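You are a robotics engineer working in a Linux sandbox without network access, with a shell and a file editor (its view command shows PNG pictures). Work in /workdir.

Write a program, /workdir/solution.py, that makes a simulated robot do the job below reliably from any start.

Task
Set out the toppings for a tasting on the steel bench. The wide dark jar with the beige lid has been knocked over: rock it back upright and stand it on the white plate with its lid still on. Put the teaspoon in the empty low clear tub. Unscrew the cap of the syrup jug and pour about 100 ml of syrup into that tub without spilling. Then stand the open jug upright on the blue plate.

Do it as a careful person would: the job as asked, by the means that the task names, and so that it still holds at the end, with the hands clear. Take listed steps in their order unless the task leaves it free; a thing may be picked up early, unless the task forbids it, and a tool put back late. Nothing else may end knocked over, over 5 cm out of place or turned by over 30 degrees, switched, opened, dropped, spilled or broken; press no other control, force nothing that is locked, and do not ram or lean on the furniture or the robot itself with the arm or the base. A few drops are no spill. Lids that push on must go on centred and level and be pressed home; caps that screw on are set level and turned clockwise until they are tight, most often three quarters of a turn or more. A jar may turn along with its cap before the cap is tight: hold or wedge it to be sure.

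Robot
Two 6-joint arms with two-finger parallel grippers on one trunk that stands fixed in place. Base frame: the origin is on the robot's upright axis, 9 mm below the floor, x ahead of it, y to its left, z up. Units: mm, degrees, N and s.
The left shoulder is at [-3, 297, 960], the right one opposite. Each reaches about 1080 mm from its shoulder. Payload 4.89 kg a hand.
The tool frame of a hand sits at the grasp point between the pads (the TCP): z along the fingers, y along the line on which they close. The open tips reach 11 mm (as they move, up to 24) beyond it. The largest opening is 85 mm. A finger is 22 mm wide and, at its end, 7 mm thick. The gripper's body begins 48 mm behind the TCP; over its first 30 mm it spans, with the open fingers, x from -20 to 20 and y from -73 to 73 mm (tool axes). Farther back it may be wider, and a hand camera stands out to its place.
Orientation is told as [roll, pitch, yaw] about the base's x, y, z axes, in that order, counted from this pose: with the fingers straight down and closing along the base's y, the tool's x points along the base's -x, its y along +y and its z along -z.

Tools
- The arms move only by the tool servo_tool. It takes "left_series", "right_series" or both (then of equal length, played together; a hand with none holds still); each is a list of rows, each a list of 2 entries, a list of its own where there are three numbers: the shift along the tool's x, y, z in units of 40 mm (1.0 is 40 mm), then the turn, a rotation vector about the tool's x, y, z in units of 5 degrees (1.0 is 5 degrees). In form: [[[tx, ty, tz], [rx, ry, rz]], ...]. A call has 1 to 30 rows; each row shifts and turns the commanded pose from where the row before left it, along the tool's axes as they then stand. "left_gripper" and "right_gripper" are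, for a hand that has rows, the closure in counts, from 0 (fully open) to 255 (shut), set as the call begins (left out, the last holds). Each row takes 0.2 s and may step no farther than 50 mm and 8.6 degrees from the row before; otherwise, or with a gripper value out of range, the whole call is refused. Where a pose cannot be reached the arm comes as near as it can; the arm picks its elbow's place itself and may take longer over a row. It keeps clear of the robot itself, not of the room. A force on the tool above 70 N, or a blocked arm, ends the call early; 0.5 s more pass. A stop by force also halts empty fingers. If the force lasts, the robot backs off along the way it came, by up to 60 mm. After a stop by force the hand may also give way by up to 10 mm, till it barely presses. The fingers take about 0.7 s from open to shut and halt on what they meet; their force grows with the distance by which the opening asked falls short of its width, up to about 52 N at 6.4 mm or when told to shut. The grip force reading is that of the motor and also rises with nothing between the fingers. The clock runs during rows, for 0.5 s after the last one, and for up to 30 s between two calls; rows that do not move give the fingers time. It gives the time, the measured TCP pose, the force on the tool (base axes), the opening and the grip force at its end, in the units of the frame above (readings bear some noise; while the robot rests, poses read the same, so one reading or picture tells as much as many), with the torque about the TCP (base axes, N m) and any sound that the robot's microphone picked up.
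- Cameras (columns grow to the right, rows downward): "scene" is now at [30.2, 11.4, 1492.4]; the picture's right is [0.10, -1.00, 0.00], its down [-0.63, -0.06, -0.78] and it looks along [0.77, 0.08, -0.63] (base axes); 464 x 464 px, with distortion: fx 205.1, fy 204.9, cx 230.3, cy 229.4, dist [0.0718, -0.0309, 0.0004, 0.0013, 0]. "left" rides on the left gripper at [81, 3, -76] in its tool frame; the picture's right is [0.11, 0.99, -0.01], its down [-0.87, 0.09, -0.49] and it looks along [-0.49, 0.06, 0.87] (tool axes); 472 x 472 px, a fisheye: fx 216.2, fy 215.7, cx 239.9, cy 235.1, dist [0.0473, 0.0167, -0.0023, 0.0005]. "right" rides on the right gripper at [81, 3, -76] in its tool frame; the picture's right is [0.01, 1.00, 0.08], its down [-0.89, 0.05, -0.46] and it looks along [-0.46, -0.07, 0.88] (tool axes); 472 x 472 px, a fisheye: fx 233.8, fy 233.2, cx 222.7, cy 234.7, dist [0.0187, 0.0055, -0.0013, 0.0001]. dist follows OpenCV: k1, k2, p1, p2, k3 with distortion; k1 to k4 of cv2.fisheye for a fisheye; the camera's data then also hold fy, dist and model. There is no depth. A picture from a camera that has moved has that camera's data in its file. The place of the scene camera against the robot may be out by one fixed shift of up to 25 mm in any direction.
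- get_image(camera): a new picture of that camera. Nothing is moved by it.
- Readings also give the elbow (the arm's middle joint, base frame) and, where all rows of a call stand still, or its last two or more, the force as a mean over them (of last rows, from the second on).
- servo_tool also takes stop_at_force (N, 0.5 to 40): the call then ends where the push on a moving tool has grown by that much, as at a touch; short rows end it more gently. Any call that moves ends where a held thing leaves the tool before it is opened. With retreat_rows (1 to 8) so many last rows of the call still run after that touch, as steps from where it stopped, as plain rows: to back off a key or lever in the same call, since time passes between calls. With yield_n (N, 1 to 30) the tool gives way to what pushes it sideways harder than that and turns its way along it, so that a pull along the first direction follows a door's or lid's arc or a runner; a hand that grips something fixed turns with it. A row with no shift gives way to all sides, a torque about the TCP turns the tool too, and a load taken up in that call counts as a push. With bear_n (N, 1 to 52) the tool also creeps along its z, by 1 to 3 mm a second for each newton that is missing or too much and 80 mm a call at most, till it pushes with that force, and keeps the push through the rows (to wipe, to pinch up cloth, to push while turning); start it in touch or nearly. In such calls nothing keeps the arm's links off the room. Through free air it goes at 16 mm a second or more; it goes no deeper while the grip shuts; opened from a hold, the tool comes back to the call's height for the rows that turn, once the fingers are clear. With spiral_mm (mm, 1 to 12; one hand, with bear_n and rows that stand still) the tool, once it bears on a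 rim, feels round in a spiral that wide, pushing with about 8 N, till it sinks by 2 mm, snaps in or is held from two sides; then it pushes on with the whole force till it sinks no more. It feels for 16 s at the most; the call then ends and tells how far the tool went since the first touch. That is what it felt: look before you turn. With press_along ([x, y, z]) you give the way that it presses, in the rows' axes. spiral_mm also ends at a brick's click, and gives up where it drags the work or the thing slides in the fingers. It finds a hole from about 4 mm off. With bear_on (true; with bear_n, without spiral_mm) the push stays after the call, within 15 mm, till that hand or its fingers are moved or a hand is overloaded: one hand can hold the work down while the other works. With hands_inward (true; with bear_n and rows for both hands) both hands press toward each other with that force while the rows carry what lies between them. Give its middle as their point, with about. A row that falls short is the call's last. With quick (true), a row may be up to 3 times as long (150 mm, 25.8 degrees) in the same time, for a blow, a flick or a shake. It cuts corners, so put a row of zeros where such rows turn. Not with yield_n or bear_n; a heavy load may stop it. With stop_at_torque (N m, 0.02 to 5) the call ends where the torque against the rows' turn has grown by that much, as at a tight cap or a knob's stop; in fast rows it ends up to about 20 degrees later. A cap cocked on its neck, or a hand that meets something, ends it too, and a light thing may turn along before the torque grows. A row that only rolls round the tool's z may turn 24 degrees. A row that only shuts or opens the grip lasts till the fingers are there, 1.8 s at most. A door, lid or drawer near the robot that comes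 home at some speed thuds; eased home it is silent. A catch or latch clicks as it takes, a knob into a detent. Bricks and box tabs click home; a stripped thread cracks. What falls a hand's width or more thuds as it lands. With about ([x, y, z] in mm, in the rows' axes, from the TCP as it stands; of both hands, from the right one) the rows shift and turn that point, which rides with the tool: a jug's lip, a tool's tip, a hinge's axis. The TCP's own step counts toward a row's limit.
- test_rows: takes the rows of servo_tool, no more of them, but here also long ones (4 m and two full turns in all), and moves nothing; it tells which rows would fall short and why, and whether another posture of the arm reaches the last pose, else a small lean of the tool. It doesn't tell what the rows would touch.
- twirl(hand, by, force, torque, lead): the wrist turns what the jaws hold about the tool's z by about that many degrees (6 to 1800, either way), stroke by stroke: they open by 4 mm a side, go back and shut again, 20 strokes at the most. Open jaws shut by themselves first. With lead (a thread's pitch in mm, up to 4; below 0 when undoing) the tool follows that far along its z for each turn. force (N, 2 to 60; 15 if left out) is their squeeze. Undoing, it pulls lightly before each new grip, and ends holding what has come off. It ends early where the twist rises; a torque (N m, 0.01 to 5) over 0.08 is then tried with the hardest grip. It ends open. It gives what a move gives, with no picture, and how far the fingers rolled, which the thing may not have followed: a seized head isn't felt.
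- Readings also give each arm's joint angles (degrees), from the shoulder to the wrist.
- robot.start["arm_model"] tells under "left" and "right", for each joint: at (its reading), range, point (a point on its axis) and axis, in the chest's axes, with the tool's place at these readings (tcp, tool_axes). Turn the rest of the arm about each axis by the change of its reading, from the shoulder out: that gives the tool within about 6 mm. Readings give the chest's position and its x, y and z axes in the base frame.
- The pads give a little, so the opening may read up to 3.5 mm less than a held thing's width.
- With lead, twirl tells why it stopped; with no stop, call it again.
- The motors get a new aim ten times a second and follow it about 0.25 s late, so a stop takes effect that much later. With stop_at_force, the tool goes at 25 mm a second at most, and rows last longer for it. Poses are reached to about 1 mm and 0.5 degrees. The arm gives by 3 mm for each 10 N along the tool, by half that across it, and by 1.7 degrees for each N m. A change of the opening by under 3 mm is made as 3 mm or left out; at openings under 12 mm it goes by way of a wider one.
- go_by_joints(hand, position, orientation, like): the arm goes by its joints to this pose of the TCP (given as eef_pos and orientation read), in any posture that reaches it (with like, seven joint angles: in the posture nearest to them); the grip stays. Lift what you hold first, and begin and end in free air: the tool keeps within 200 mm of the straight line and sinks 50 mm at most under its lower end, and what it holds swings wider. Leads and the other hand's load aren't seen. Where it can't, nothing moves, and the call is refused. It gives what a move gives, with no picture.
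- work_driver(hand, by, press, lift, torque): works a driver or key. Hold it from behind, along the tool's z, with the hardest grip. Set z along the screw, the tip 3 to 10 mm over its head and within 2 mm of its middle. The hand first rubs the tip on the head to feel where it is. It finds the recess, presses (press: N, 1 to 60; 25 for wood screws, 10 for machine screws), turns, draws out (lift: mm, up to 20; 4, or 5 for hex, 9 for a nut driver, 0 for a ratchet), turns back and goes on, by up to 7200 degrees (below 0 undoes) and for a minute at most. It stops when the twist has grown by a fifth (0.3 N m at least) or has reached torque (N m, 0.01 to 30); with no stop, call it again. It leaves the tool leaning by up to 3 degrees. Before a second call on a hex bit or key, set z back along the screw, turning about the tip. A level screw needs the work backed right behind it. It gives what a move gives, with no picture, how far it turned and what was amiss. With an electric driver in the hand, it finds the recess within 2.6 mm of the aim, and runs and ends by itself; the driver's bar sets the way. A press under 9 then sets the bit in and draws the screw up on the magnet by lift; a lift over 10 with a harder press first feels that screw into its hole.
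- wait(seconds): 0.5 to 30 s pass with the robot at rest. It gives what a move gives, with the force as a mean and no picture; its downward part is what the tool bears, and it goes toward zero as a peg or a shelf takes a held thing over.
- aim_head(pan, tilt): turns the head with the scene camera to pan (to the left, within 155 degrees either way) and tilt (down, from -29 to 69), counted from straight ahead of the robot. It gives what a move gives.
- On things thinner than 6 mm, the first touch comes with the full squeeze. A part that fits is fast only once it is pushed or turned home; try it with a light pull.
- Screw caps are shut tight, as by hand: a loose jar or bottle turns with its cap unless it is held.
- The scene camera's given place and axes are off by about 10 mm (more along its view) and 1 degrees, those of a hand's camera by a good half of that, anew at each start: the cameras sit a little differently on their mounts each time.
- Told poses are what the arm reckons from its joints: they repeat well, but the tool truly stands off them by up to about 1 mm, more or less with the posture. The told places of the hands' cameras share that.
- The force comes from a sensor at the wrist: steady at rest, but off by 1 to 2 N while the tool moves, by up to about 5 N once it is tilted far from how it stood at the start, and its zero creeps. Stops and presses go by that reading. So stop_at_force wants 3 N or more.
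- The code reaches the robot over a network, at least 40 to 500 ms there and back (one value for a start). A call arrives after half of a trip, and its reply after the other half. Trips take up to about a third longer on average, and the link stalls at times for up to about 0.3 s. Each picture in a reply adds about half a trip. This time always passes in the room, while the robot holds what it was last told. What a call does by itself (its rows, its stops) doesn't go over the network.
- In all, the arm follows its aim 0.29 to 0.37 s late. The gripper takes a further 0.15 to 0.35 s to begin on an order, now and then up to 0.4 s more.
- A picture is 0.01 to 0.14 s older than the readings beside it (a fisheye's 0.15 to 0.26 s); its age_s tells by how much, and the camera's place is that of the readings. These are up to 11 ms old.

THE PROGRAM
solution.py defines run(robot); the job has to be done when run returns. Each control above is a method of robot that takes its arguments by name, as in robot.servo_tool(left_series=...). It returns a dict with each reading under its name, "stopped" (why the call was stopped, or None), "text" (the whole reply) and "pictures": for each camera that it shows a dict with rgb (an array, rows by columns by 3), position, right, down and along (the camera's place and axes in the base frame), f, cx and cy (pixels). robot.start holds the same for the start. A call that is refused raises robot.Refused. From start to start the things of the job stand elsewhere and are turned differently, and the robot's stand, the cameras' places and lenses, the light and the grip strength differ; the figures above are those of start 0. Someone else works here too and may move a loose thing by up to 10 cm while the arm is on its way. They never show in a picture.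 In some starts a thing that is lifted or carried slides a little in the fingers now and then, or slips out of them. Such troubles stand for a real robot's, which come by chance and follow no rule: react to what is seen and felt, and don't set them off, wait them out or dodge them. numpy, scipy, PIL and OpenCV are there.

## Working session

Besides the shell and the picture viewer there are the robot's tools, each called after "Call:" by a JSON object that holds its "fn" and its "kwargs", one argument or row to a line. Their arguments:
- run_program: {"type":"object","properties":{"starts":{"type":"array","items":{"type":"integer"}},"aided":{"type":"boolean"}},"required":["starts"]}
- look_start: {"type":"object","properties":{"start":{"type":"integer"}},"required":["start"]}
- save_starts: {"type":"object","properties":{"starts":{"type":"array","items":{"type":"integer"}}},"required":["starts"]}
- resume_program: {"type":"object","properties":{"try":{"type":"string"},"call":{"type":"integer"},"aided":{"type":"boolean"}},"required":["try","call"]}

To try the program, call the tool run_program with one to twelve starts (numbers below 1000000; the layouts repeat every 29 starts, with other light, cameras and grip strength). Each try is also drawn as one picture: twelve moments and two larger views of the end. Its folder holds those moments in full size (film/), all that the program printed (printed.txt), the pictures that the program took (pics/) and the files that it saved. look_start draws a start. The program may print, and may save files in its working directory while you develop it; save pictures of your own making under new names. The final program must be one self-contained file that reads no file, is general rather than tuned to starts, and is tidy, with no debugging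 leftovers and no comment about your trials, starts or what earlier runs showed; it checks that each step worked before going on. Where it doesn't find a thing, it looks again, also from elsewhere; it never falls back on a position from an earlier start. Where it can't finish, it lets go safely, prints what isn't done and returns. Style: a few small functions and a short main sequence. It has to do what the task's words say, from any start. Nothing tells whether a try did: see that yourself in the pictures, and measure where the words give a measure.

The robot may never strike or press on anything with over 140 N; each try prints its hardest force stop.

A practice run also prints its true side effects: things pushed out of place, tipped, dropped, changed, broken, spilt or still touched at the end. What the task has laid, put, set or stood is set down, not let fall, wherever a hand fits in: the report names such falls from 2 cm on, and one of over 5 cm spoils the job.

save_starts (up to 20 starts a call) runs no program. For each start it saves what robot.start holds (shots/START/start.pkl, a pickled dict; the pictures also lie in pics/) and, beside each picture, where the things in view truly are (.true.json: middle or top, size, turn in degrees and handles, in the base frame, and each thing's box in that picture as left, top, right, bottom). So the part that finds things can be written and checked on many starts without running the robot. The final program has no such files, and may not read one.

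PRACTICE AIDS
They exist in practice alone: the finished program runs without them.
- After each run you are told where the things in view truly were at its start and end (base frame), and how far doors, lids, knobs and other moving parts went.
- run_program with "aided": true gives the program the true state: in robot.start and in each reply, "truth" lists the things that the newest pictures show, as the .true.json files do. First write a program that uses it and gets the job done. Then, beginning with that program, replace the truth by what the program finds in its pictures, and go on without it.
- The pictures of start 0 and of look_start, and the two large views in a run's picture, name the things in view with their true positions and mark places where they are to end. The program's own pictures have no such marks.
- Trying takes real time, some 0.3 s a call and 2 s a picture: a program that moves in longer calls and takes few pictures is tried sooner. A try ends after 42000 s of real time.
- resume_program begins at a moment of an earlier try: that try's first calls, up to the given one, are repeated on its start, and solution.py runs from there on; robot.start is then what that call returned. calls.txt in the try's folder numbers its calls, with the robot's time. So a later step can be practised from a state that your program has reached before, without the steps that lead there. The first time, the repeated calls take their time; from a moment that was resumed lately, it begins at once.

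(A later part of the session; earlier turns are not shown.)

```bash
cd /workdir && ls && wc -l src/*.py && cat final.sh build.sh && cat src/c_find.py
```

```text
__pycache__
build.sh
calls.py
det.py
dev
drift.py
drops.py
ds.py
ed.py
final.sh
fs.py
heel.py
lab.py
last.sh
ln.py
log.txt
mont.py
moves.py
pics
pics.py
plan_draw.py
plan_test.py
pours.py
resume.py
runs
sg.py
shots
show.py
solution.py
sp.py
sp2.py
sp3.py
sp4.py
spb.py
spd.py
src
src_before_spiral
start0
sv.py
sv2.py
t2.py
t_kin.py
tgt.py
tgt2.py
tgt3.py
tmp
truth.py
wp.py
  199 src/a_core.py
   81 src/b_view.py
  214 src/c_find.py
  255 src/d_bench.py
  220 src/e_carry.py
  373 src/f_steps.py
   41 src/z_main.py
 1383 total
#!/bin/sh
cd /workdir; cat src/*.py | grep -v 'print("DEV' > solution.py; python3 -m py_compile solution.py; awk 'length>120' solution.py; wc -l solution.py
#!/bin/sh
cd /workdir; cat src/*.py "$@" dev/rec.py > solution.py; python3 -m py_compile solution.py


# ---------------------------------------------------------------- what the things look like
# Each function scores many guesses at once: `at` is where the thing stands, `ahead` the way it points,
# and `blur` how far the guess may be off.

ROUND = heading(np.arange(0, 360, 10))
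BOTH = np.array([1, -1])[:, None, None, None]
TUB_FLOOR_RADIUS, TUB_FLARE = 39.7, 1 / 6


def unit(vectors):
    return vectors / np.linalg.norm(vectors, axis=-1, keepdims=True)


def along(first, last, count):
    return np.linspace(first, last, count)[:, None]


def disc(view, layer, centre, radius, blur, full):
    return view.edge(layer, centre + radius * ROUND, blur * ROUND, full)


def drum(view, layer, at, radius, heights, blur, full):
    """Contrast round an upright cylinder whose outline runs at one height on the near side, at another behind."""
    near = (ROUND * (view.eye - at)).sum(-1, keepdims=True) > radius
    return disc(view, layer, at + np.where(near, *heights) * UP, radius, blur, full)


def flanks(view, layer, centres, axis, radius, blur, full):
    """Contrast along the two straight outlines of a round body."""
    ray = centres - view.eye
    across = BOTH * unit(np.cross(axis, ray))
    return view.edge(layer, centres + radius * across, blur * across, full).mean(0)


def white_plate(view, at, ahead, blur):
    face = view.read(view.grey, at + 15 * UP + 80 * ROUND)
    uneven = np.median(np.nan_to_num(abs(face - np.roll(face, 3, -1)), nan=1), -1)
    lighter = disc(view, view.grey, at + 19 * UP, 100, blur, 0.2)
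    warmer = disc(view, view.blue, at + 19 * UP, 100, blur, -0.05)
    return np.maximum(lighter, (lighter + 2 * warmer) / 3) - uneven


def blue_plate(view, at, ahead, blur):
    return disc(view, view.blue, at + 19 * UP, 100, blur, 1)


def tub(view, at, ahead, blur):
    rim, wide = at + 59 * UP + 50.25 * ROUND, cv2.dilate(view.lines, np.ones((3, 3)))
    lines = wide if blur > 3 else (wide + view.lines) / 2
    rise = view.read(lines, rim) - view.read(view.lines, rim + BOTH * (blur + 4) * ROUND).max(0)
    return np.nan_to_num(np.tanh(rise / 0.15)).mean(-1)


def cap(view, at, ahead, blur):
    return drum(view, view.red, at, 20.5, (0, 20), blur, 0.7)


def jug_cap(view, at, ahead, blur):
    return cap(view, at + 188 * UP, ahead, blur)


def jug_mouth(view, at, ahead, blur):
    shoulder = (view.read(view.grey, at + 160 * UP + 34 * ROUND) > 4.2).mean(-1)
    return shoulder * drum(view, view.grey, at, 13.3, (205, 177), blur, -1.5)


def jug_handle(view, at, ahead, blur):
    bar, across = at + 180 * UP + along(24, 50, 12) * ahead, BOTH * np.cross(UP, ahead)
    middle, flank, beside = (view.read(view.grey, bar + offset * across) for offset in (0, 4, 7.5))
    ridge = np.tanh((middle - flank) / 0.1).min(0).clip(0) + 0.6 * np.tanh(abs(flank - beside) / 0.1).min(0)
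    pale = (np.hypot(view.read(view.red, bar), view.read(view.yellow, bar)) < 0.25) & (middle[0] > 4.2)
    return np.nan_to_num(pale * ridge).mean(-1)


def capped_jug(view, at, ahead, blur):
    return jug_cap(view, at, ahead, blur) + 0.1 * jug_handle(view, at, ahead, blur)


def open_jug(view, at, ahead, blur):
    return jug_mouth(view, at, ahead, blur) + 0.1 * jug_handle(view, at, ahead, blur)


def standing_jar(view, at, ahead, blur):
    return drum(view, view.beige, at, 40.5, (134, 155), blur, 0.6)


def lying_jar(view, at, ahead, blur):
    centre = at + 46 * UP
    across = unit(np.cross(ahead, view.eye - centre))
    angles = along(0.2, np.pi - 0.2, 10)
    near = np.cos(angles) * across + np.sin(angles) * np.cross(across, ahead)

    def end(layer, middle, way, radius, full):
        shows = (way * (view.eye - middle)).sum(-1, keepdims=True) > 0
        return view.edge(layer, middle + radius * np.where(shows, -near, near), blur * (way - shows * near), full)

    shoulder = np.nan_to_num(np.tanh(2 * (4.2 - view.read(view.grey, centre + 28 * ahead + 42 * near)))).mean(-1)
    return np.mean([end(view.beige, centre - 10.5 * ahead, -ahead, 40.5, 0.6),
                    end(view.beige, centre + 10.5 * ahead, ahead, 40.5, 0.6),
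                    flanks(view, view.beige, centre + along(-6, 6, 3) * ahead, ahead, 40.5, blur, 0.6),
                    flanks(view, view.grey, centre + along(45, 140, 10) * ahead, ahead, 45, blur + 4, -0.6),
                    end(view.grey, centre + 143 * ahead, ahead, 44, -0.6), shoulder], 0)


def lying_lid(view, at, ahead, blur):
    centre, outward = at + 46 * UP, ROUND[:, :1] * UP + ROUND[:, 1:2] * np.cross(UP, ahead)
    near = (outward * (view.eye - centre)).sum(-1, keepdims=True) > 40.5
    return view.edge(view.beige, centre + np.where(near, 10.5, -10.5) * ahead + 40.5 * outward, blur * outward, 0.6)


def spoon(view, at, ahead, blur):
    across = np.cross(UP, ahead)
    lengthwise, crosswise = ROUND[:, :1] * ahead, ROUND[:, 1:2] * across
    rim, stem = at + 10 * UP + 20 * lengthwise + 12 * crosswise, at - along(30, 112, 14) * ahead + along(13, 3, 14) * UP
    beside = stem + BOTH * (5 + 2 * blur) * across
    bowl = view.contrast(view.grain, rim, rim + (4 + 2 * blur) * (lengthwise + crosswise), 1.5)
    handle = np.nan_to_num(np.tanh((view.read(view.grain, stem) - view.read(view.grain, beside).max(0)) / 1.5)).mean(-1)
    alone = np.nan_to_num(view.read(view.bare, at - 45 * ahead + 87 * lengthwise + 32 * crosswise)).mean(-1)
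    one_sided = view.contrast(view.grey, *beside, 0.3) ** 2
    return (bowl + handle + np.minimum(bowl, handle)) / 3 * alone * (1 - one_sided)


def leaning_spoon(view, at, ahead, blur):
    stem, across = at - along(5, 55, 12) * ahead + along(31, 72, 12) * UP, BOTH * np.cross(UP, ahead)
    bowl = at + 19 * ahead + 16 * UP
    return (0.6 * view.contrast(view.grain, stem + 2.5 * across, stem + 11 * across, 1).mean(0)
            + 0.4 * view.contrast(view.grain, bowl + 8 * ROUND, bowl + 26 * ROUND, 1))


def spoon_bowl(view, at, ahead, blur):
    return view.contrast(view.grain, at + 9 * UP + 12 * ROUND, at + 9 * UP + 36 * ROUND, 1.5)


def syrup_in(view, at):
    """The millilitres in the tub, from the depth at which a filling of its shape fits the amber outline."""
    light = np.exp(view.grey - (view.red + 2 * view.yellow) / 3)
    near = ROUND @ (view.eye - at) - TUB_FLOOR_RADIUS > TUB_FLARE * (view.eye - at)[2]

    def score(guesses):
        heights = np.where(near, 0, guesses[:, 2:])[..., None]
        outline = at + guesses[:, None] * [1, 1, 0] + heights * UP + (TUB_FLOOR_RADIUS + TUB_FLARE * heights) * ROUND
        return view.edge(light, outline, ROUND, -300)

    covered = (view.read(view.blue, at + along(20, 34, 4)[:, None] * ROUND) < -0.35).mean()
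    if covered < 0.5:
        return 15 * covered
    guesses = grid(range(-8, 9, 2), range(-8, 9, 2), range(0, 50, 3))
    depth = climb(score, guesses[score(guesses).argmax()], [1, 1, 2])[0][2] - 1
    return np.pi * depth * (TUB_FLOOR_RADIUS + TUB_FLARE * (1 + depth / 2)) ** 2 / 1000


def jar_lid(view, at, ahead, blur):
    return np.nan_to_num(view.read(view.beige, at + 46 * UP + 25 * ROUND)).mean(-1)


@dataclass
class Kind:
    looks: Callable     # its score
    cue: Callable       # a score that needs no direction; the same function for a round thing
    blur: float         # the step at which the cue still finds it
    sure: float         # the least score that counts as found
    sight: tuple        # how to look at it: height to aim at, distance, pitch
    posts: list         # upright cylinders that enclose it: how far ahead, height, radius


JUG_POSTS = [(0, 150, 49), (0, 210, 22), (42, 190, 14)]
KINDS = {
    "white plate": Kind(white_plate, white_plate, 8, 0.42, (0, 360, 58), [(0, 20, 100)]),
    "blue plate": Kind(blue_plate, blue_plate, 12, 0.35, (0, 360, 58), [(0, 20, 100)]),
    "lying jar": Kind(lying_jar, jar_lid, 12, 0.4, (46, 290, 70), [(20, 92, 50), (65, 92, 50), (110, 92, 52)]),
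    "lying lid": Kind(lying_lid, jar_lid, 8, 0.5, (46, 290, 70), []),
    "jar": Kind(standing_jar, standing_jar, 12, 0.5, (150, 230, 75), [(0, 156, 46)]),
    "spoon": Kind(spoon, spoon_bowl, 6, 0.56, (0, 250, 84), [(0, 14, 23), (-45, 14, 15), (-100, 10, 17)]),
    "tub": Kind(tub, tub, 6, 0.6, (30, 300, 58), [(0, 61, 51)]),
    "leaning spoon": Kind(leaning_spoon, tub, 6, 0.37, (30, 280, 85), [(-62, 92, 16)]),
    "jug": Kind(capped_jug, jug_cap, 8, 0.5, (205, 200, 90), JUG_POSTS),
    "open jug": Kind(open_jug, jug_mouth, 4, 0.65, (205, 200, 90), JUG_POSTS),
    "cap": Kind(cap, cap, 8, 0.4, (10, 300, 75), [(0, 20, 21)]),
}


def scorer(view, looks, level, blur):
    """A score function for rows of (x, y, yaw)."""
    def score(guesses):
        return np.concatenate([looks(view, (part * [1, 1, 0] + level * UP)[:, None], heading(part[:, 2:]), blur)
                               for part in np.array_split(guesses, len(guesses) // 2000 + 1)])
    return score


def fit(view, kind, guess, level):
    """Refine a guess (x, y, yaw). Returns the score, the place and the yaw."""
    fine = max(1.2, np.linalg.norm(view.eye - [*guess[:2], level + kind.sight[0]]) / 140)
    for blur in (max(kind.blur / 2, fine), fine):
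        steps = [blur, blur, blur * (kind.looks is not kind.cue)]
        guess, score = climb(scorer(view, kind.looks, level, blur), guess, steps, 2)
    return score, np.array([*guess[:2], level]), guess[2]


def search(view, kind, places, count):
    """The fits at the likeliest few of many places."""
    guesses, level = places * [1, 1, 0], places[0, 2]
    cues, fits = scorer(view, kind.cue, level, kind.blur)(guesses), []
    for _ in range(count):
        guess = guesses[cues.argmax()]
        cues[apart(guesses, guess) < 40] = -np.inf
        if kind.looks is not kind.cue:
            guess, _ = climb(scorer(view, kind.cue, level, kind.blur / 3), guess, [kind.blur / 2] * 2 + [0], 2)
            span = np.arange(-2, 3) * kind.blur
            turned = guess + grid(span, span, np.arange(0, 360, 4))
            guess = turned[scorer(view, kind.looks, level, kind.blur / 2)(turned).argmax()]
        fits.append(fit(view, kind, guess, level))
    return fits
```

```bash
cd /workdir && cat src/f_steps.py
```

```text
# ---------------------------------------------------------------- the jar and the spoon
# A step looks at how things stand, returns True if its part is done, and otherwise makes one move toward that.

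def drag(bench, plate, goal):
    """Slide a plate to a place, with the fingertips pressed lightly on its floor."""
    centre = bench.things[plate][0]
    spot = bench.floor(centre + 25 * unit(goal - centre))
    for pitch, arm, turned in itertools.product((90, 65, 45, 35), bench.arms_for(spot), fanned(30, 60)):
        touch = holding(spot, pitched(bearing(spot - arm.base) + turned, pitch), SHUT_TIPS)
        if bench.allows(arm, [shifted(touch, HOVER), touch, shifted(touch, goal - centre)], 0, bench.posts(plate)):
            with handling(bench, arm, FINGERTIPS):
                bench.touch(arm, touch, 20)
                arm.move(shifted(arm.aim, -5 * UP), shifted(arm.aim, goal - centre - 5 * UP), step=5)
                print("DEV drag", arm.read("force"))
            return


def on_plate(bench, name, plate):
    """Whether a thing stands on the middle of a plate; if not, carry it there.

    If it slipped on the way and shoved the plate, it is stood aside first and the plate is slid back.
    """
    (at, yaw), centre = bench.things[name], bench.things[plate][0]
    home = bench.homes.pop(plate, centre)
    if apart(home, centre) > 35:
        if apart(home, at) < 146:
            bench.homes[plate] = home
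            spots = [spot for spot in bench.free_spots(at, 70, name) if apart(spot, home) > 170]
            bring(bench, name, [upright(spot, yaw) for spot in spots[:20]])
        else:
            drag(bench, plate, home)
    elif apart(at, centre) > 16:
        bring(bench, name, [upright(bench.floor(centre), yaw + turned) for turned in fanned(15)], onto=plate)
    else:
        return True
    return False


def rocking(at, yaw, pitch, spin, drag):
    """Tool poses that raise the lying jar by its lid, over the edge of its base.

    The hand turns with the jar. To keep that within reach, the jar may spin as it rises, and be drawn closer.
    """
    poses = []
    for angle in range(0, 91, 6):
        lid = turn(Y, angle) @ [-148, 0, 46]
        edge = [147 - min(drag, lid[0] + 148), 0, np.interp(angle, [0, 45, 90], [-1, -3, -1])]
        axes = turn(Y, angle) @ turn(X, spin * angle / 90) @ pitched(0, pitch)
        poses.append(within(upright(at, yaw), (edge + lid, axes)))
    return poses


def plan_rocking(bench, posts):
    """An arm, its way, and the place where the jar comes to stand; None if there is no way."""
    at, yaw = bench.things["lying jar"]
    grasps = [(arm, pitch) for pitch in (50, 60, 42, 72) for arm in bench.arms_for(at)
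              if bench.allows(arm, [(at + 45 * UP, pitched(yaw, pitch))], OPEN, posts)]
    for spin, drag in sorted(grid(fanned(45, 135), range(0, 151, 50)), key=lambda way: abs(way) @ [2, 1]):
        stand = at + (193 - drag) * heading(yaw)
        crowded = drag < 100 and gap(np.array([[*stand, 46]]), posts) < 20    # drawn farther, it stands where it lay
        if crowded or all(apart(stand, arm.base) > 975 for arm in bench.arms):
            continue
        for arm, pitch in grasps:
            way = rocking(at, yaw, pitch, spin, drag)
            if bench.allows(arm, [shifted(way[0], HOVER), *way, shifted(way[-1], HOVER)], OPEN, posts, spare=1):
                return arm, way, stand
    return None


def rock_upright(bench):
    arm, way, stand = planned(bench, lambda posts: plan_rocking(bench, posts), "lying jar")
    hold = HOLDS["lying jar"]
    with handling(bench, arm, hold):
        shift = approach(bench, arm, "lying jar", way[0], hold)
        seize(arm, hold)
        arm.move(*[shifted(pose, shift) for pose in way], step=10, swing=5)
        bench.things["jar"] = stand, bench.things.pop("lying jar")[1]


def stand_jar(bench):
    bench.locate("white plate")
    if bench.locate("jar", "lying jar") == "lying jar":
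        rock_upright(bench)
        return False
    return on_plate(bench, "jar", "white plate")


def leaning_in(at, yaw):
    """The frame of a spoon that is about to rest in a tub, bowl down and handle over the rim."""
    return within(upright(at, yaw), (np.array([11, 0, 14]), turn(Y, 42)))


def find_tub(bench):
    """Find the tub by its rim and, unless that is known, see from above whether and which way the spoon leans in it."""
    at, _ = bench.things[bench.locate("tub")]
    if "leaning spoon" in bench.things and apart(at, bench.things["leaning spoon"][0]) < 12:
        return
    guesses = at * [1, 1, 0] + grid([-3, 0, 3], [-3, 0, 3], range(0, 360, 4))
    scores = scorer(bench.inspect("leaning spoon", at), leaning_spoon, at[2], 2)(guesses)
    print("DEV leaning", scores.max().round(2), guesses[scores.argmax()])
    if scores.max() > KINDS["leaning spoon"].sure or "leaning spoon" in bench.things:
        bench.forget("spoon")
        bench.things["leaning spoon"] = at, guesses[scores.argmax(), 2]


def put_spoon(bench):
    find_tub(bench)
    if "leaning spoon" in bench.things:
        return True
    bench.locate("spoon")
    tub_at, yaw = bench.things["tub"][0], bench.things["spoon"][1]
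    rest, _, _ = plan_station(bench, "jug", "spoon")
    yaws = [yaw + turned for turned in fanned(15) if abs(wrap(yaw + turned - bearing(tub_at - rest))) > 85]
    bring(bench, "spoon", [leaning_in(tub_at, angle) for angle in yaws], onto="tub")
    return False


# ---------------------------------------------------------------- the syrup
# The full jug is too heavy to be tipped in the fingers alone. So they pinch its handle like a hinge, and the front
# edge of its base, the heel, rests on the unscrewed cap; that also lifts the neck over the rim of the tub.

HANGING = 22        # the jug's tilt when it hangs by its handle
STEEPEST = 88
REST_TO_TUB = 209
CLEAR_OF_CAP = 72   # between the middles of the cap and of the jug's base
PORTION, ENOUGH = 100, 88       # ml
ML_PER_DEGREE = 25


def tilted(at, yaw, tilt):
    """The frame of a jug that stood there and has been tipped over its heel, away from its handle."""
    heel, axes = np.array([-45, 0, 4]), turn(Y, -tilt)
    return within(upright(at, yaw), (heel - axes @ heel, axes))


def by_handle(frame, pitch, sag=0):
    """The tool pose that pinches the bend of the handle, with the camera looking over the jug."""
    return holding(frame[0] + frame[1] @ [43, 0, 178 + sag], pitched(bearing(frame[1][:, 1]) + 90, pitch, 180), 11)


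def pouring(rest, tub_at, tilt, steepest, sag=0):
    """The tool pose with the heel on the cap; the jug is drawn back as needed to keep its shoulder off the rim."""
    way = unit(tub_at - rest)
    frame = tilted(tub_at - 255 * way + np.interp(tilt, [40, 60], [16, 20]) * UP, bearing(-way), tilt)
    lip = frame[0] + frame[1] @ [-16, 0, 205]
    return by_handle(shifted(frame, min(0, (tub_at - lip) @ way - 26) * way), min(45 + tilt, steepest), sag)


def hanging(at, yaw, height, pitch=45 + HANGING):
    return by_handle(tilted(at + height * UP, yaw, HANGING), pitch)


def skirting(at, yaw, rest, tub_at):
    """Places and yaws by which the jug goes round the cap to just behind it. Dropped astride the cap, it would fall."""
    behind = bearing(rest - tub_at)
    start = apart(at, rest), wrap(bearing(at - rest) - behind), wrap(yaw - behind)
    return [(rest + radius * heading(behind + side), behind + turned)
            for radius, side, turned in np.linspace(start, [CLEAR_OF_CAP, 0, 0], 5)]


def lifting(track, turning=True):
    """Tool poses that tip the jug up by its handle, the hand turning along or not, and take it along a track."""
    pitches = np.linspace(45 + turning * HANGING, 45 + HANGING, 5)
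    return [*(by_handle(tilted(*track[0], tilt), 45 + turning * tilt) for tilt in np.linspace(0, HANGING, 5)),
            *(hanging(*place, 14, pitch) for place, pitch in zip(track[:-1], pitches)), hanging(*track[-1], 32)]


def plan_pour(bench, arm, rest, *but, spare=0):
    """How steeply an arm can pitch its hand in a pour with the cap at `rest`; None if it can't pour from there."""
    tub_at, spoon_in_tub = bench.things["tub"][0], bench.things.get("leaning spoon")
    way, but = unit(tub_at - rest), ("tub", "leaning spoon", "cap", *but)
    strip = rest + along(-25, 120, 6) * way
    if (abs(apart(rest, tub_at) - REST_TO_TUB) > 7 or bench.room(rest, *but) < 45 + 2 * spare
            or gap(np.insert(strip, 3, 55 + 2 * spare, axis=1), bench.posts(*but)) < 0
            or (spoon_in_tub and abs(wrap(bearing(way) - spoon_in_tub[1])) < 55 + spare)):
        return None
    behind = hanging(rest - CLEAR_OF_CAP * way, bearing(-way), 32)
    for steepest in (100, 88, 75):
        poses = [pouring(rest, tub_at, tilt, steepest) for tilt in np.linspace(HANGING, STEEPEST, 7)]
        if bench.allows(arm, [behind, *poses], 10, bench.posts(*but), spare):
            return steepest
    return None


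def over_cap(arm, at):
    return at + 217 * UP + HOVER, pitched(bearing(at - arm.base), 90)


def is_stand(bench, arm, at, yaw, rest, *but, spare=0):
    """Whether the jug, standing so, can be unscrewed and then be lifted onto the cap by its handle."""
    if not 110 + spare < apart(at, rest) < 270 - 2 * spare or bench.room(at, "cap", *but) < 60 + 2 * spare:
        return False
    posts, track = bench.posts("cap", *but), skirting(at, yaw, rest, bench.things["tub"][0])
    swept = np.vstack([[place, place - 45 * heading(angle) + 85 * UP] for place, angle in track])
    if gap(np.insert(swept, 3, 58 + 2 * spare, axis=1), posts) < 0:
        return False
    way = lifting(track)
    return (bench.allows(arm, [shifted(way[0], HOVER), *way[:6]], 35, posts, spare)
            and bench.allows(arm, way[5:], 10, posts, spare / 3)
            and ("cap" in bench.things or bench.allows(arm, [over_cap(arm, at)], 60, posts, spare)))


def cap_rests(bench, *but):
    """Places for the cap from which an arm can pour, the best first, each with that arm and the margin to plan with."""
    ring = bench.things["tub"][0] - REST_TO_TUB * heading(np.array(fanned(4)))
    lying = [bench.things["cap"][0]] if "cap" in bench.things else []
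    for rests, spare, margin in ((lying, 0, 8), (lying, 0, 3), (ring, 5, 8), (ring, 2, 3)):
        plans = [(rest, arm, steepest) for rest in rests for arm in bench.arms_for(rest)
                 if (steepest := plan_pour(bench, arm, rest, *but, spare=spare))]
        plans.sort(key=lambda plan: -3 * plan[2] - min(110, bench.room(plan[0], "cap", *but)))
        yield from ((rest, arm, margin) for rest, arm, _ in plans)


def plan_station(bench, jug, *but):
    """A place for the cap, the arm to pour with, and the frames that the jug may be moved to; none if it can stay."""
    jug_at, jug_yaw = bench.things[jug]
    for rest, arm, margin in cap_rests(bench, jug, *but):
        behind = bearing(rest - bench.things["tub"][0])
        if abs(wrap(jug_yaw - behind)) < 115 and is_stand(bench, arm, jug_at, jug_yaw, rest, jug, *but):
            return rest, arm, []
        spots = [jug_at, *(rest + along(122, 242, 6)[:, None] * ROUND).reshape(-1, 3)]
        spots.sort(key=lambda at: 3 * apart(at, rest) + apart(at, jug_at))
        stands = (upright(at, behind + turned) for at in spots for turned in fanned(25, 100)
                  if is_stand(bench, arm, at, behind + turned, rest, jug, *but, spare=margin))
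        if stands := list(itertools.islice(stands, 60)):
            return rest, arm, stands
    raise Blocked("there is no room to pour beside the tub")


def loosen(arm, place, azimuth):
    """Break the cap loose while pressing the jug onto the bench, harder as long as it turns along."""
    press, stiffness = 0, 2
    for force in (20, 35, 50, 63):
        press = min(force / stiffness, press + 10)
        arm.move(*[(place - press * UP, pitched(azimuth + turned, 90)) for turned in (0, 30)], step=4, swing=3)
        azimuth, stiffness = azimuth + 30, max(arm.read("force")[2] / press, 1)
        print("DEV loosen", round(press), arm.read("wrist_torque")[2], arm.read("force"), arm.read("grasp_force"))
        if abs(arm.read("wrist_torque")[2]) < 0.15:
            break
    arm.move(arm.pose(), step=4)
    return azimuth


def plan_unscrew(bench, rest):
    """An arm that can work on the cap from above, and its pose for setting the cap down, if need be elsewhere."""
    at, _ = bench.things["jug"]
    spots = [rest] if bench.margin > 0 else [rest, *bench.free_spots(rest, 75)]
    for spot, arm, turned in itertools.product(spots, bench.arms_for(at), fanned(30, 150)):
        on_bench = spot + 29 * UP, pitched(bearing(spot - arm.base) + turned, 90)
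        way = [over_cap(arm, at), shifted(on_bench, 220 * UP), on_bench]
        if bench.allows(arm, way, HOLDS["jug"].opening, bench.posts()):
            return arm, on_bench
    raise Blocked("no arm has a way to set the cap down")


def unscrew(bench, rest):
    arm, on_bench = plan_unscrew(bench, rest)
    hold, place = HOLDS["jug"], bench.things["jug"][0] + 217 * UP
    middle = bearing(place - arm.base)
    with handling(bench, arm, hold):
        place = place + approach(bench, arm, "jug", (place, pitched(middle - 45, 90)), hold)
        seize(arm, hold)
        azimuth = loosen(arm, place, middle - 45)
        for stroke in range(4):
            arm.grip(hold.opening)
            arm.move(*[(place, pitched(angle, 90)) for angle in np.linspace(azimuth, middle - 105, 4)], swing=8.5)
            empty, azimuth = arm.push(), middle + 105
            seize(arm, hold)
            helix = [(place + turned / 105 * UP, pitched(middle - 105 + turned, 90)) for turned in (70, 140, 210)]
            arm.move(*helix, swing=8.5)
            place = arm.aim[0]
            if stroke > 0:
                arm.move(shifted(arm.aim, 8 * UP), step=4)
                load = empty - arm.push()
                print("DEV lift", stroke, load, arm.read("opening"))
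                if load < 3:
                    break
                arm.move(shifted(arm.aim, -8 * UP), step=4)
        else:
            raise Trouble("the cap doesn't come off")
        bench.things["open jug"] = bench.things.pop("jug")
        bench.things["cap"] = bench.floor(on_bench[0]), 0
        above = shifted(arm.aim, 30 * UP)
        arm.move(above, (above[0], pitched(middle, 90)), *[shifted(on_bench, up * UP) for up in (220, 25)], step=25)
        set_down(arm, on_bench)


def open_syrup(bench):
    find_tub(bench)
    if bench.locate("jug", "open jug") == "open jug":
        return True
    rest, _, stands = plan_station(bench, "jug")
    if stands:
        bring(bench, "jug", lowest_first(bench, "jug", stands))
    else:
        unscrew(bench, rest)
    return False


def meter(bench, tilting):
    """Pour in short dips, looking into the tub after each, till it holds the portion or no more comes."""
    tub_at, tilt, flow, dry = bench.things["tub"][0], 70, 0, 0
    bench.syrup = syrup_in(bench.view, tub_at)
    while bench.syrup < 0.95 * PORTION and dry < 3:
        seconds = np.clip((PORTION - bench.syrup) / max(flow, 15), 0.6, 3 if flow > 1.5 else 1)
        if tilt == STEEPEST and dry:
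            seconds = 6
        dip = [tilt - 4, *[tilt] * int(1 + 5 * seconds), tilt - 4, tilt - 8]
        bench.active.move(*map(tilting, dip), step=8, swing=3)
        before, bench.syrup = bench.syrup, syrup_in(bench.picture(), tub_at)
        flow = (bench.syrup - before) / (seconds + 0.3)
        print("DEV pour", round(tilt, 1), round(seconds, 1), round(bench.syrup), round(flow, 1), bench.active.read("force"), bench.active.read("wrist_torque"), bench.active.read("opening"))
        dry += tilt == STEEPEST and flow < 2
        tilt += (bench.syrup - before) / ML_PER_DEGREE + np.interp(flow, [0, 3, 6, 12], [1.7, 0.7, 0, -1])
        tilt = min(tilt, STEEPEST)
    bench.pours += 1


def land_heel(arm, pose):
    """Lower the hanging jug till the cap bears its heel. Returns how far it has sagged in the fingers."""
    touched = arm.follow([shifted(pose, -8 * UP)], step=1, stop_at_force=6)
    sag = arm.aim[0][2] - pose[0][2] - 4
    print("DEV landed", bool(touched), sag.round(1), arm.read("force"))
    if not touched or not holds(arm, HANDLE) or abs(sag) > 5.5:
        raise Trouble("the jug has slid in the fingers")
    return sag


def pour(bench, arm, steepest):
    def tilting(tilt):
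        return pouring(rest, tub_at, tilt, steepest, sag)

    (at, yaw), rest, tub_at, sag = bench.things["open jug"], bench.things["cap"][0], bench.things["tub"][0], 0
    with handling(bench, arm, HANDLE):
        at = at + approach(bench, arm, "open jug", by_handle(upright(at, yaw), 45), HANDLE)
        pinch(arm, HANDLE)
        track = skirting(at, yaw, rest, tub_at)
        back = [*lifting(track, turning=False), shifted(tilting(HANGING), 16 * UP)]
        try:
            arm.move(*lifting(track), back[-1], step=10, swing=3)
            sag = land_heel(arm, tilting(HANGING))
            tipping = [tilting(tilt) for tilt in range(HANGING, 65, 6)]
            back += tipping
            arm.move(*tipping, step=10, swing=3)
            check_target(bench, "tub")
            meter(bench, tilting)
        finally:
            if holds(arm, HANDLE):
                arm.move(*back[progress(arm, back)::-1], step=10, swing=3)


def pour_syrup(bench):
    if bench.syrup > ENOUGH or bench.pours == 3:
        return True
    find_tub(bench)
    bench.locate("cap")
    bench.locate("open jug")
    rest, arm, stands = plan_station(bench, "open jug")
    if stands:
        bring(bench, "open jug", lowest_first(bench, "open jug", stands))
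    elif apart(rest, bench.things["cap"][0]) > 0:
        bring(bench, "cap", [upright(rest, turned) for turned in fanned(30)])
    else:
        pour(bench, arm, plan_pour(bench, arm, rest, "open jug"))
    return False


def stand_jug(bench):
    bench.locate("blue plate")
    bench.locate("open jug")
    return on_plate(bench, "open jug", "blue plate")
```

```bash
cd /workdir && cat src/d_bench.py src/z_main.py
```

```text
# ---------------------------------------------------------------- what is known of the bench

def posts_of(name, at, yaw):
    """Upright cylinders (x, y, top, radius) that enclose a thing."""
    return np.array([[*(at + ahead * heading(yaw) + top * UP), radius] for ahead, top, radius in KINDS[name].posts])


def gap(balls, posts):
    beside = apart(balls[:, None], posts) - posts[:, 3]
    above = balls[:, None, 2] - posts[:, 2]
    return (np.hypot(beside.clip(0), above.clip(0)) - balls[:, 3:]).min(initial=np.inf)


class Bench:
    """The arms, the height of the bench top and the place and yaw of each thing that has been seen on it."""

    def __init__(self, robot):
        self.robot = robot
        self.arms = [Arm(robot, "right"), Arm(robot, "left")]
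        for arm in self.arms:
            arm.lens_error = lens_error(View(robot.start["pictures"][arm.name], arm.aim, np.zeros(3)))
        self.facing = robot.start["head pan, tilt"][0]
        self.level = USUAL_BENCH_HEIGHT
        self.things, self.clutter, self.outline = {}, np.zeros((0, 4)), None
        self.homes = {}     # where a plate lay before something fell near it
        self.alarms = []    # places from which a thing seemed to have gone
        self.margin = MARGIN
        self.misses = Counter()
        self.syrup, self.pours = 0, 0
        self.active, self.view, self.sides = None, None, deque([0, 35, -35])

    def spot(self, ahead, left):
        return ahead * heading(self.facing) + left * heading(self.facing + 90) + self.level * UP

    def cells(self, step):
        return self.spot(np.arange(450, 1200, step)[:, None, None], np.arange(-750, 750, step)[:, None])

    def floor(self, at, *but):
        """The point of the bench or of a plate that lies under a place."""
        on_plate = any("plate" in name and apart(at, self.things[name][0]) < 50 for name in self.things.keys() - but)
        return np.array([*at[:2], self.level + PLATE_FLOOR * on_plate])

    def posts(self, *but):
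        return np.vstack([self.clutter, *(posts_of(name, *self.things[name]) for name in self.things.keys() - but)])

    def room(self, at, *but):
        """How far a place is from other things and from the edge of what is known to be bench."""
        posts = self.posts(*but)
        return min((apart(posts, at) - posts[:, 3]).min(), cv2.pointPolygonTest(self.outline, at[:2], True))

    def free_spots(self, near, room, *but):
        spots = [at for at in self.cells(35).reshape(-1, 3) if self.room(at, *but) > room]
        return sorted(spots, key=lambda at: apart(at, near))

    def allows(self, arm, poses, opening, posts, spare=0):
        """Whether the arm can pass through the poses clear of the posts and without unwinding its wrist."""
        last = None
        for pose in poses:
            q = arm.joints(pose, slack=-spare)
            if q is None or (last is not None and abs(q[5] - last[5]) > 120):
                return False
            balls = arm.balls(q, opening)
            if gap(balls, posts) < self.margin + 2 * spare or lowest(balls[FINGER_BALLS:]) < self.level + 8:
                return False
            last = q
        return True

    def arms_for(self, at):
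        return sorted(self.arms, key=lambda arm: apart(arm.base, at) - 200 * (arm is self.active))

    def park(self, arm):
        arm.travel((arm.mirror @ PARKED, DOWN), self.level + OVERHEAD)

    def go(self, arm, pose):
        """Bring one arm to a pose, over everything on the bench and with the other arm out of the way."""
        for other in self.arms:
            if other is not arm and self.active is not arm:
                self.park(other)
        self.active = arm
        arm.travel(pose, self.level + OVERHEAD)

    def picture(self):
        arm = self.active
        arm.send([STILL])
        self.view = View(self.robot.get_image(camera=arm.name)["pictures"][arm.name], arm.pose(), arm.lens_error)
        return self.view

    def clear_side(self, point, distance, pitch, side):
        """The nearest side from which no other tall thing hides a point."""
        posts = self.posts()
        tall = posts[(posts[:, 2] > self.level + 140) & (apart(posts, point) > 55)]

        def leeway(side):
            sight = point - along(distance / 4, distance, 8) * pitched(self.facing + side, pitch)[:, 2]
            return min(0, gap(np.c_[sight, np.linspace(35, 5, 8)], tall))

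        return max((side + turned for turned in fanned(25, 75)), key=leeway)

    def look(self, point, distance, pitch, side=0):
        """A picture of a point. From the robot's side and at a slant, the steel doesn't glare."""
        for flatter, swerve in itertools.product(range(0, pitch - 20, 7), (0, 0.5, 1)):
            for arm in self.arms_for(point):
                azimuth = self.facing + side + swerve * wrap(bearing(point - arm.base) - self.facing - side)
                rolled = [pitched(azimuth, pitch - flatter, roll) for roll in fanned(30)]
                for pose in [(point - distance * axes[:, 2] - axes @ arm.lens, axes) for axes in rolled]:
                    if self.allows(arm, [pose], OPEN, self.posts(), spare=5):
                        self.go(arm, pose)
                        return self.picture()
        raise Blocked("no camera can get to see that place")

    def inspect(self, name, at, side=0):
        height, distance, pitch = KINDS[name].sight
        sight = at + height * UP, distance, pitch - abs(side) // 3
        return self.look(*sight, self.clear_side(*sight, side))

    def survey(self, side=0):
        return [self.look(self.spot(850, left), 500, 58, side) for left in (420, 150, -100, -300, -500)]

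    def candidates(self, views, names):
        """Where a thing may be, as (name, place, yaw), those first on which the pictures agree best."""
        found = []
        for name in names:
            fits = [search(view, KINDS[name], self.cells(KINDS[name].blur).reshape(-1, 3), 6) for view in views]
            for score, at, yaw in itertools.chain(*fits):
                support = sum(max(s * (apart(place, at) < 30) for s, place, _ in seen) for seen in fits)
                found.append(((support + score) / KINDS[name].sure, name, at, yaw))
        kept = []
        for _, name, at, yaw in sorted(found, key=itemgetter(0), reverse=True):
            if all(apart(at, other[1]) > 60 for other in kept):
                kept.append((name, at, yaw))
        return kept

    def triangulate(self, views, name):
        _, at, _ = self.candidates(views, [name])[0]
        return climb(lambda places: sum(KINDS[name].cue(view, places[:, None], X, 3) for view in views), at, [4] * 3)[0]

    def examine(self, names, name, near, side=0):
        """Look closely around a place for a thing in any of its states. Returns (belief, state, place, yaw)."""
        for _ in range(3):
            try:
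                view = self.inspect(name, near, side)
            except Blocked:
                return 0, name, near, 0
            places = self.floor(near, name) + grid(range(-140, 141, 4), range(-140, 141, 4), [0])
            fits = [(score / KINDS[state].sure, state, at, yaw)
                    for state in names for score, at, yaw in search(view, KINDS[state], places, 3)]
            belief, name, at, yaw = max(fits, key=itemgetter(0))
            if belief < 0.7 or apart(at, near) < 20:
                break
            near = at
        return belief, name, at, yaw

    def forget(self, *names):
        for name in names:
            self.things.pop(name, None)

    def note(self, names, sightings):
        """Keep the first sighting that is sure, or else the best that is nearly so. Returns its state or None."""
        best = 0.8, None
        for sighting in sightings:
            best = max(best, sighting, key=itemgetter(0))
            if best[0] >= 1:
                break
        if best[1]:
            self.forget(*names)
            self.things[best[1]] = best[2:]
        return best[1]

    def leads(self, names, views):
        """Where to look for a thing: as a survey suggests, by the things that may hide it, then from either side."""
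        yield from self.candidates(views, names)[:3]
        yield from [(names[0], *thing) for thing in self.things.values()]
        for side in (-25, 25):
            yield from self.candidates(self.survey(side), names)[:3]

    def hunt(self, names, views):
        if state := self.note(names, (self.examine(names, name, at) for name, at, _ in self.leads(names, views))):
            return state
        raise Lost(f"the {names[0]} is nowhere to be seen")

    def locate(self, *names):
        """Find a thing afresh, first where it was and then anywhere. Returns the state that it is in."""
        sightings = (self.examine(names, name, self.things[name][0], side)
                     for name in self.things.keys() & names for side in self.sides)
        return self.note(names, sightings) or self.hunt(names, self.survey())

    def front_edge(self, views):
        """The distance and the bearing of the bench's front edge, where bright steel gives way to darker floor."""
        lines = grid(range(400, 800, 5), self.facing + np.arange(-30, 30))
        inward = heading(lines[:, 1:])
        points = lines[:, :1, None] * inward + along(-500, 500, 50) * np.cross(UP, inward) + self.level * UP
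        lit = [np.where(cv2.erode(view.grey, np.ones((9, 9))) > 3.5, view.grey, np.nan) for view in views]
        return lines[sum(view.edge(layer, points, -7 * inward, 0.2) for view, layer in zip(views, lit)).argmax()]

    def draw_outline(self, edge, inward):
        """Known to be bench top is what lies between the things, and between them and the front edge."""
        points = np.vstack([post[:3] + (post[3] + 15) * ROUND for post in self.posts()])
        depth = points @ heading(inward) - edge
        corners = np.vstack([points - np.outer(back, heading(inward)) for back in (depth, depth.clip(max=0))])
        self.outline = cv2.convexHull(np.float32(corners[:, :2]))

    def map_clutter(self, views, edge, inward):
        """Note what else stands on the bench: whatever no picture shows as bare steel or tape."""
        cells, bare = self.cells(5), []
        rings = [post[:3] + (post[3] + 15) * ROUND for post in self.posts()]
        for view in views:
            tape = np.float32((view.yellow > 0.7) & (view.red > 0))
            layer = np.maximum(view.bare, cv2.dilate(tape, np.ones((13, 13))))
            for ring in rings:
                corners = np.transpose(view.pixels(np.vstack([ring + 10 * UP, ring * [1, 1, 0] + self.level * UP])))
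                cv2.fillConvexPoly(layer, cv2.convexHull(np.int32(corners)), np.nan)
            bare.append(view.read(layer, cells))
        taken = (np.fmax.reduce(bare) < 0.5) & (cells @ heading(inward) > edge + 30)
        taken = cv2.erode(np.uint8(taken), np.ones((3, 3)))[::3, ::3]
        self.clutter = np.insert(cells[::3, ::3][taken > 0] + 55 * UP, 3, 15, axis=1)

    def touch(self, arm, pose, leeway):
        """Lower the shut fingers through a pose till they meet something. Returns whether they did."""
        self.go(arm, shifted(pose, 50 * UP))
        arm.grip(0)
        return bool(arm.follow([shifted(pose, -leeway * UP)], step=2.5, stop_at_force=5))

    def feel_level(self):
        """Touch a free spot with the fingertips to learn the height of the bench."""
        for at in self.free_spots(self.spot(750, -150), 80):
            for arm in self.arms_for(at):
                pose = holding(at, pitched(bearing(at - arm.base), 90), SHUT_TIPS)
                if self.allows(arm, [shifted(pose, 50 * UP), pose], 0, self.posts(), spare=10):
                    felt, tips = self.touch(arm, pose, 50), arm.aim[0][2] - SHUT_TIPS
                    arm.move(shifted(pose, 50 * UP))
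                    arm.grip(OPEN)
                    if felt:
                        return tips
        raise Trouble("the bench top can't be felt")

    def reconsider(self, trouble):
        """Next time look from another side and, if the way seemed blocked, plan with less room to spare."""
        self.sides.rotate()
        if isinstance(trouble, Blocked):
            self.margin = max(self.margin - 3, -10)
            self.clutter[:, 2:] = np.maximum(self.clutter[:, 2:] - [8, 2], [self.level + 15, 5])

    def take_stock(self):
        views = self.survey(self.sides[0] // 2)
        self.level = np.median([self.triangulate(views, name)[2] for name in ("blue plate", "white plate", "jug")])
        for names in (["jug"], ["jar", "lying jar"], ["white plate"], ["blue plate"], ["spoon"], ["tub"]):
            self.hunt(names, views)
        edge = self.front_edge(views)
        self.draw_outline(*edge)
        self.map_clutter(views, *edge)
        self.level = self.feel_level()
        self.things = {name: (at * [1, 1, 0] + self.level * UP, yaw) for name, (at, yaw) in self.things.items()}
        return True


# ---------------------------------------------------------------- the job

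STEPS = {
    "finding the things": Bench.take_stock,
    "standing the jar on the white plate": stand_jar,
    "putting the spoon in the tub": put_spoon,
    "unscrewing the cap": open_syrup,
    "pouring the syrup": pour_syrup,
    "standing the jug on the blue plate": stand_jug,
}


def persist(step, bench, moves=12):
    bench.margin = MARGIN
    for _ in range(moves):
        try:
            if step(bench):
                return
        except Lost:
            raise
        except Trouble as trouble:
            print(f"Looking again, as {trouble}.")
            bench.reconsider(trouble)
    raise Lost("it failed too often")


def run(robot):
    bench, undone = Bench(robot), list(STEPS)
    try:
        while undone:
            persist(STEPS[undone[0]], bench)
            undone.pop(0)
        print(f"The tasting is set out, with about {bench.syrup:.0f} ml of syrup.")
        if bench.syrup < ENOUGH:
            print("Not done: the rest of the portion, as no more came out of the jug.")
    except (Trouble, robot.Refused) as trouble:
        print(f"Stopping, as {trouble}. Not done: {'; '.join(undone)}.")
    with suppress(Trouble, robot.Refused):
        bench.park(bench.active or bench.arms[0])
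```

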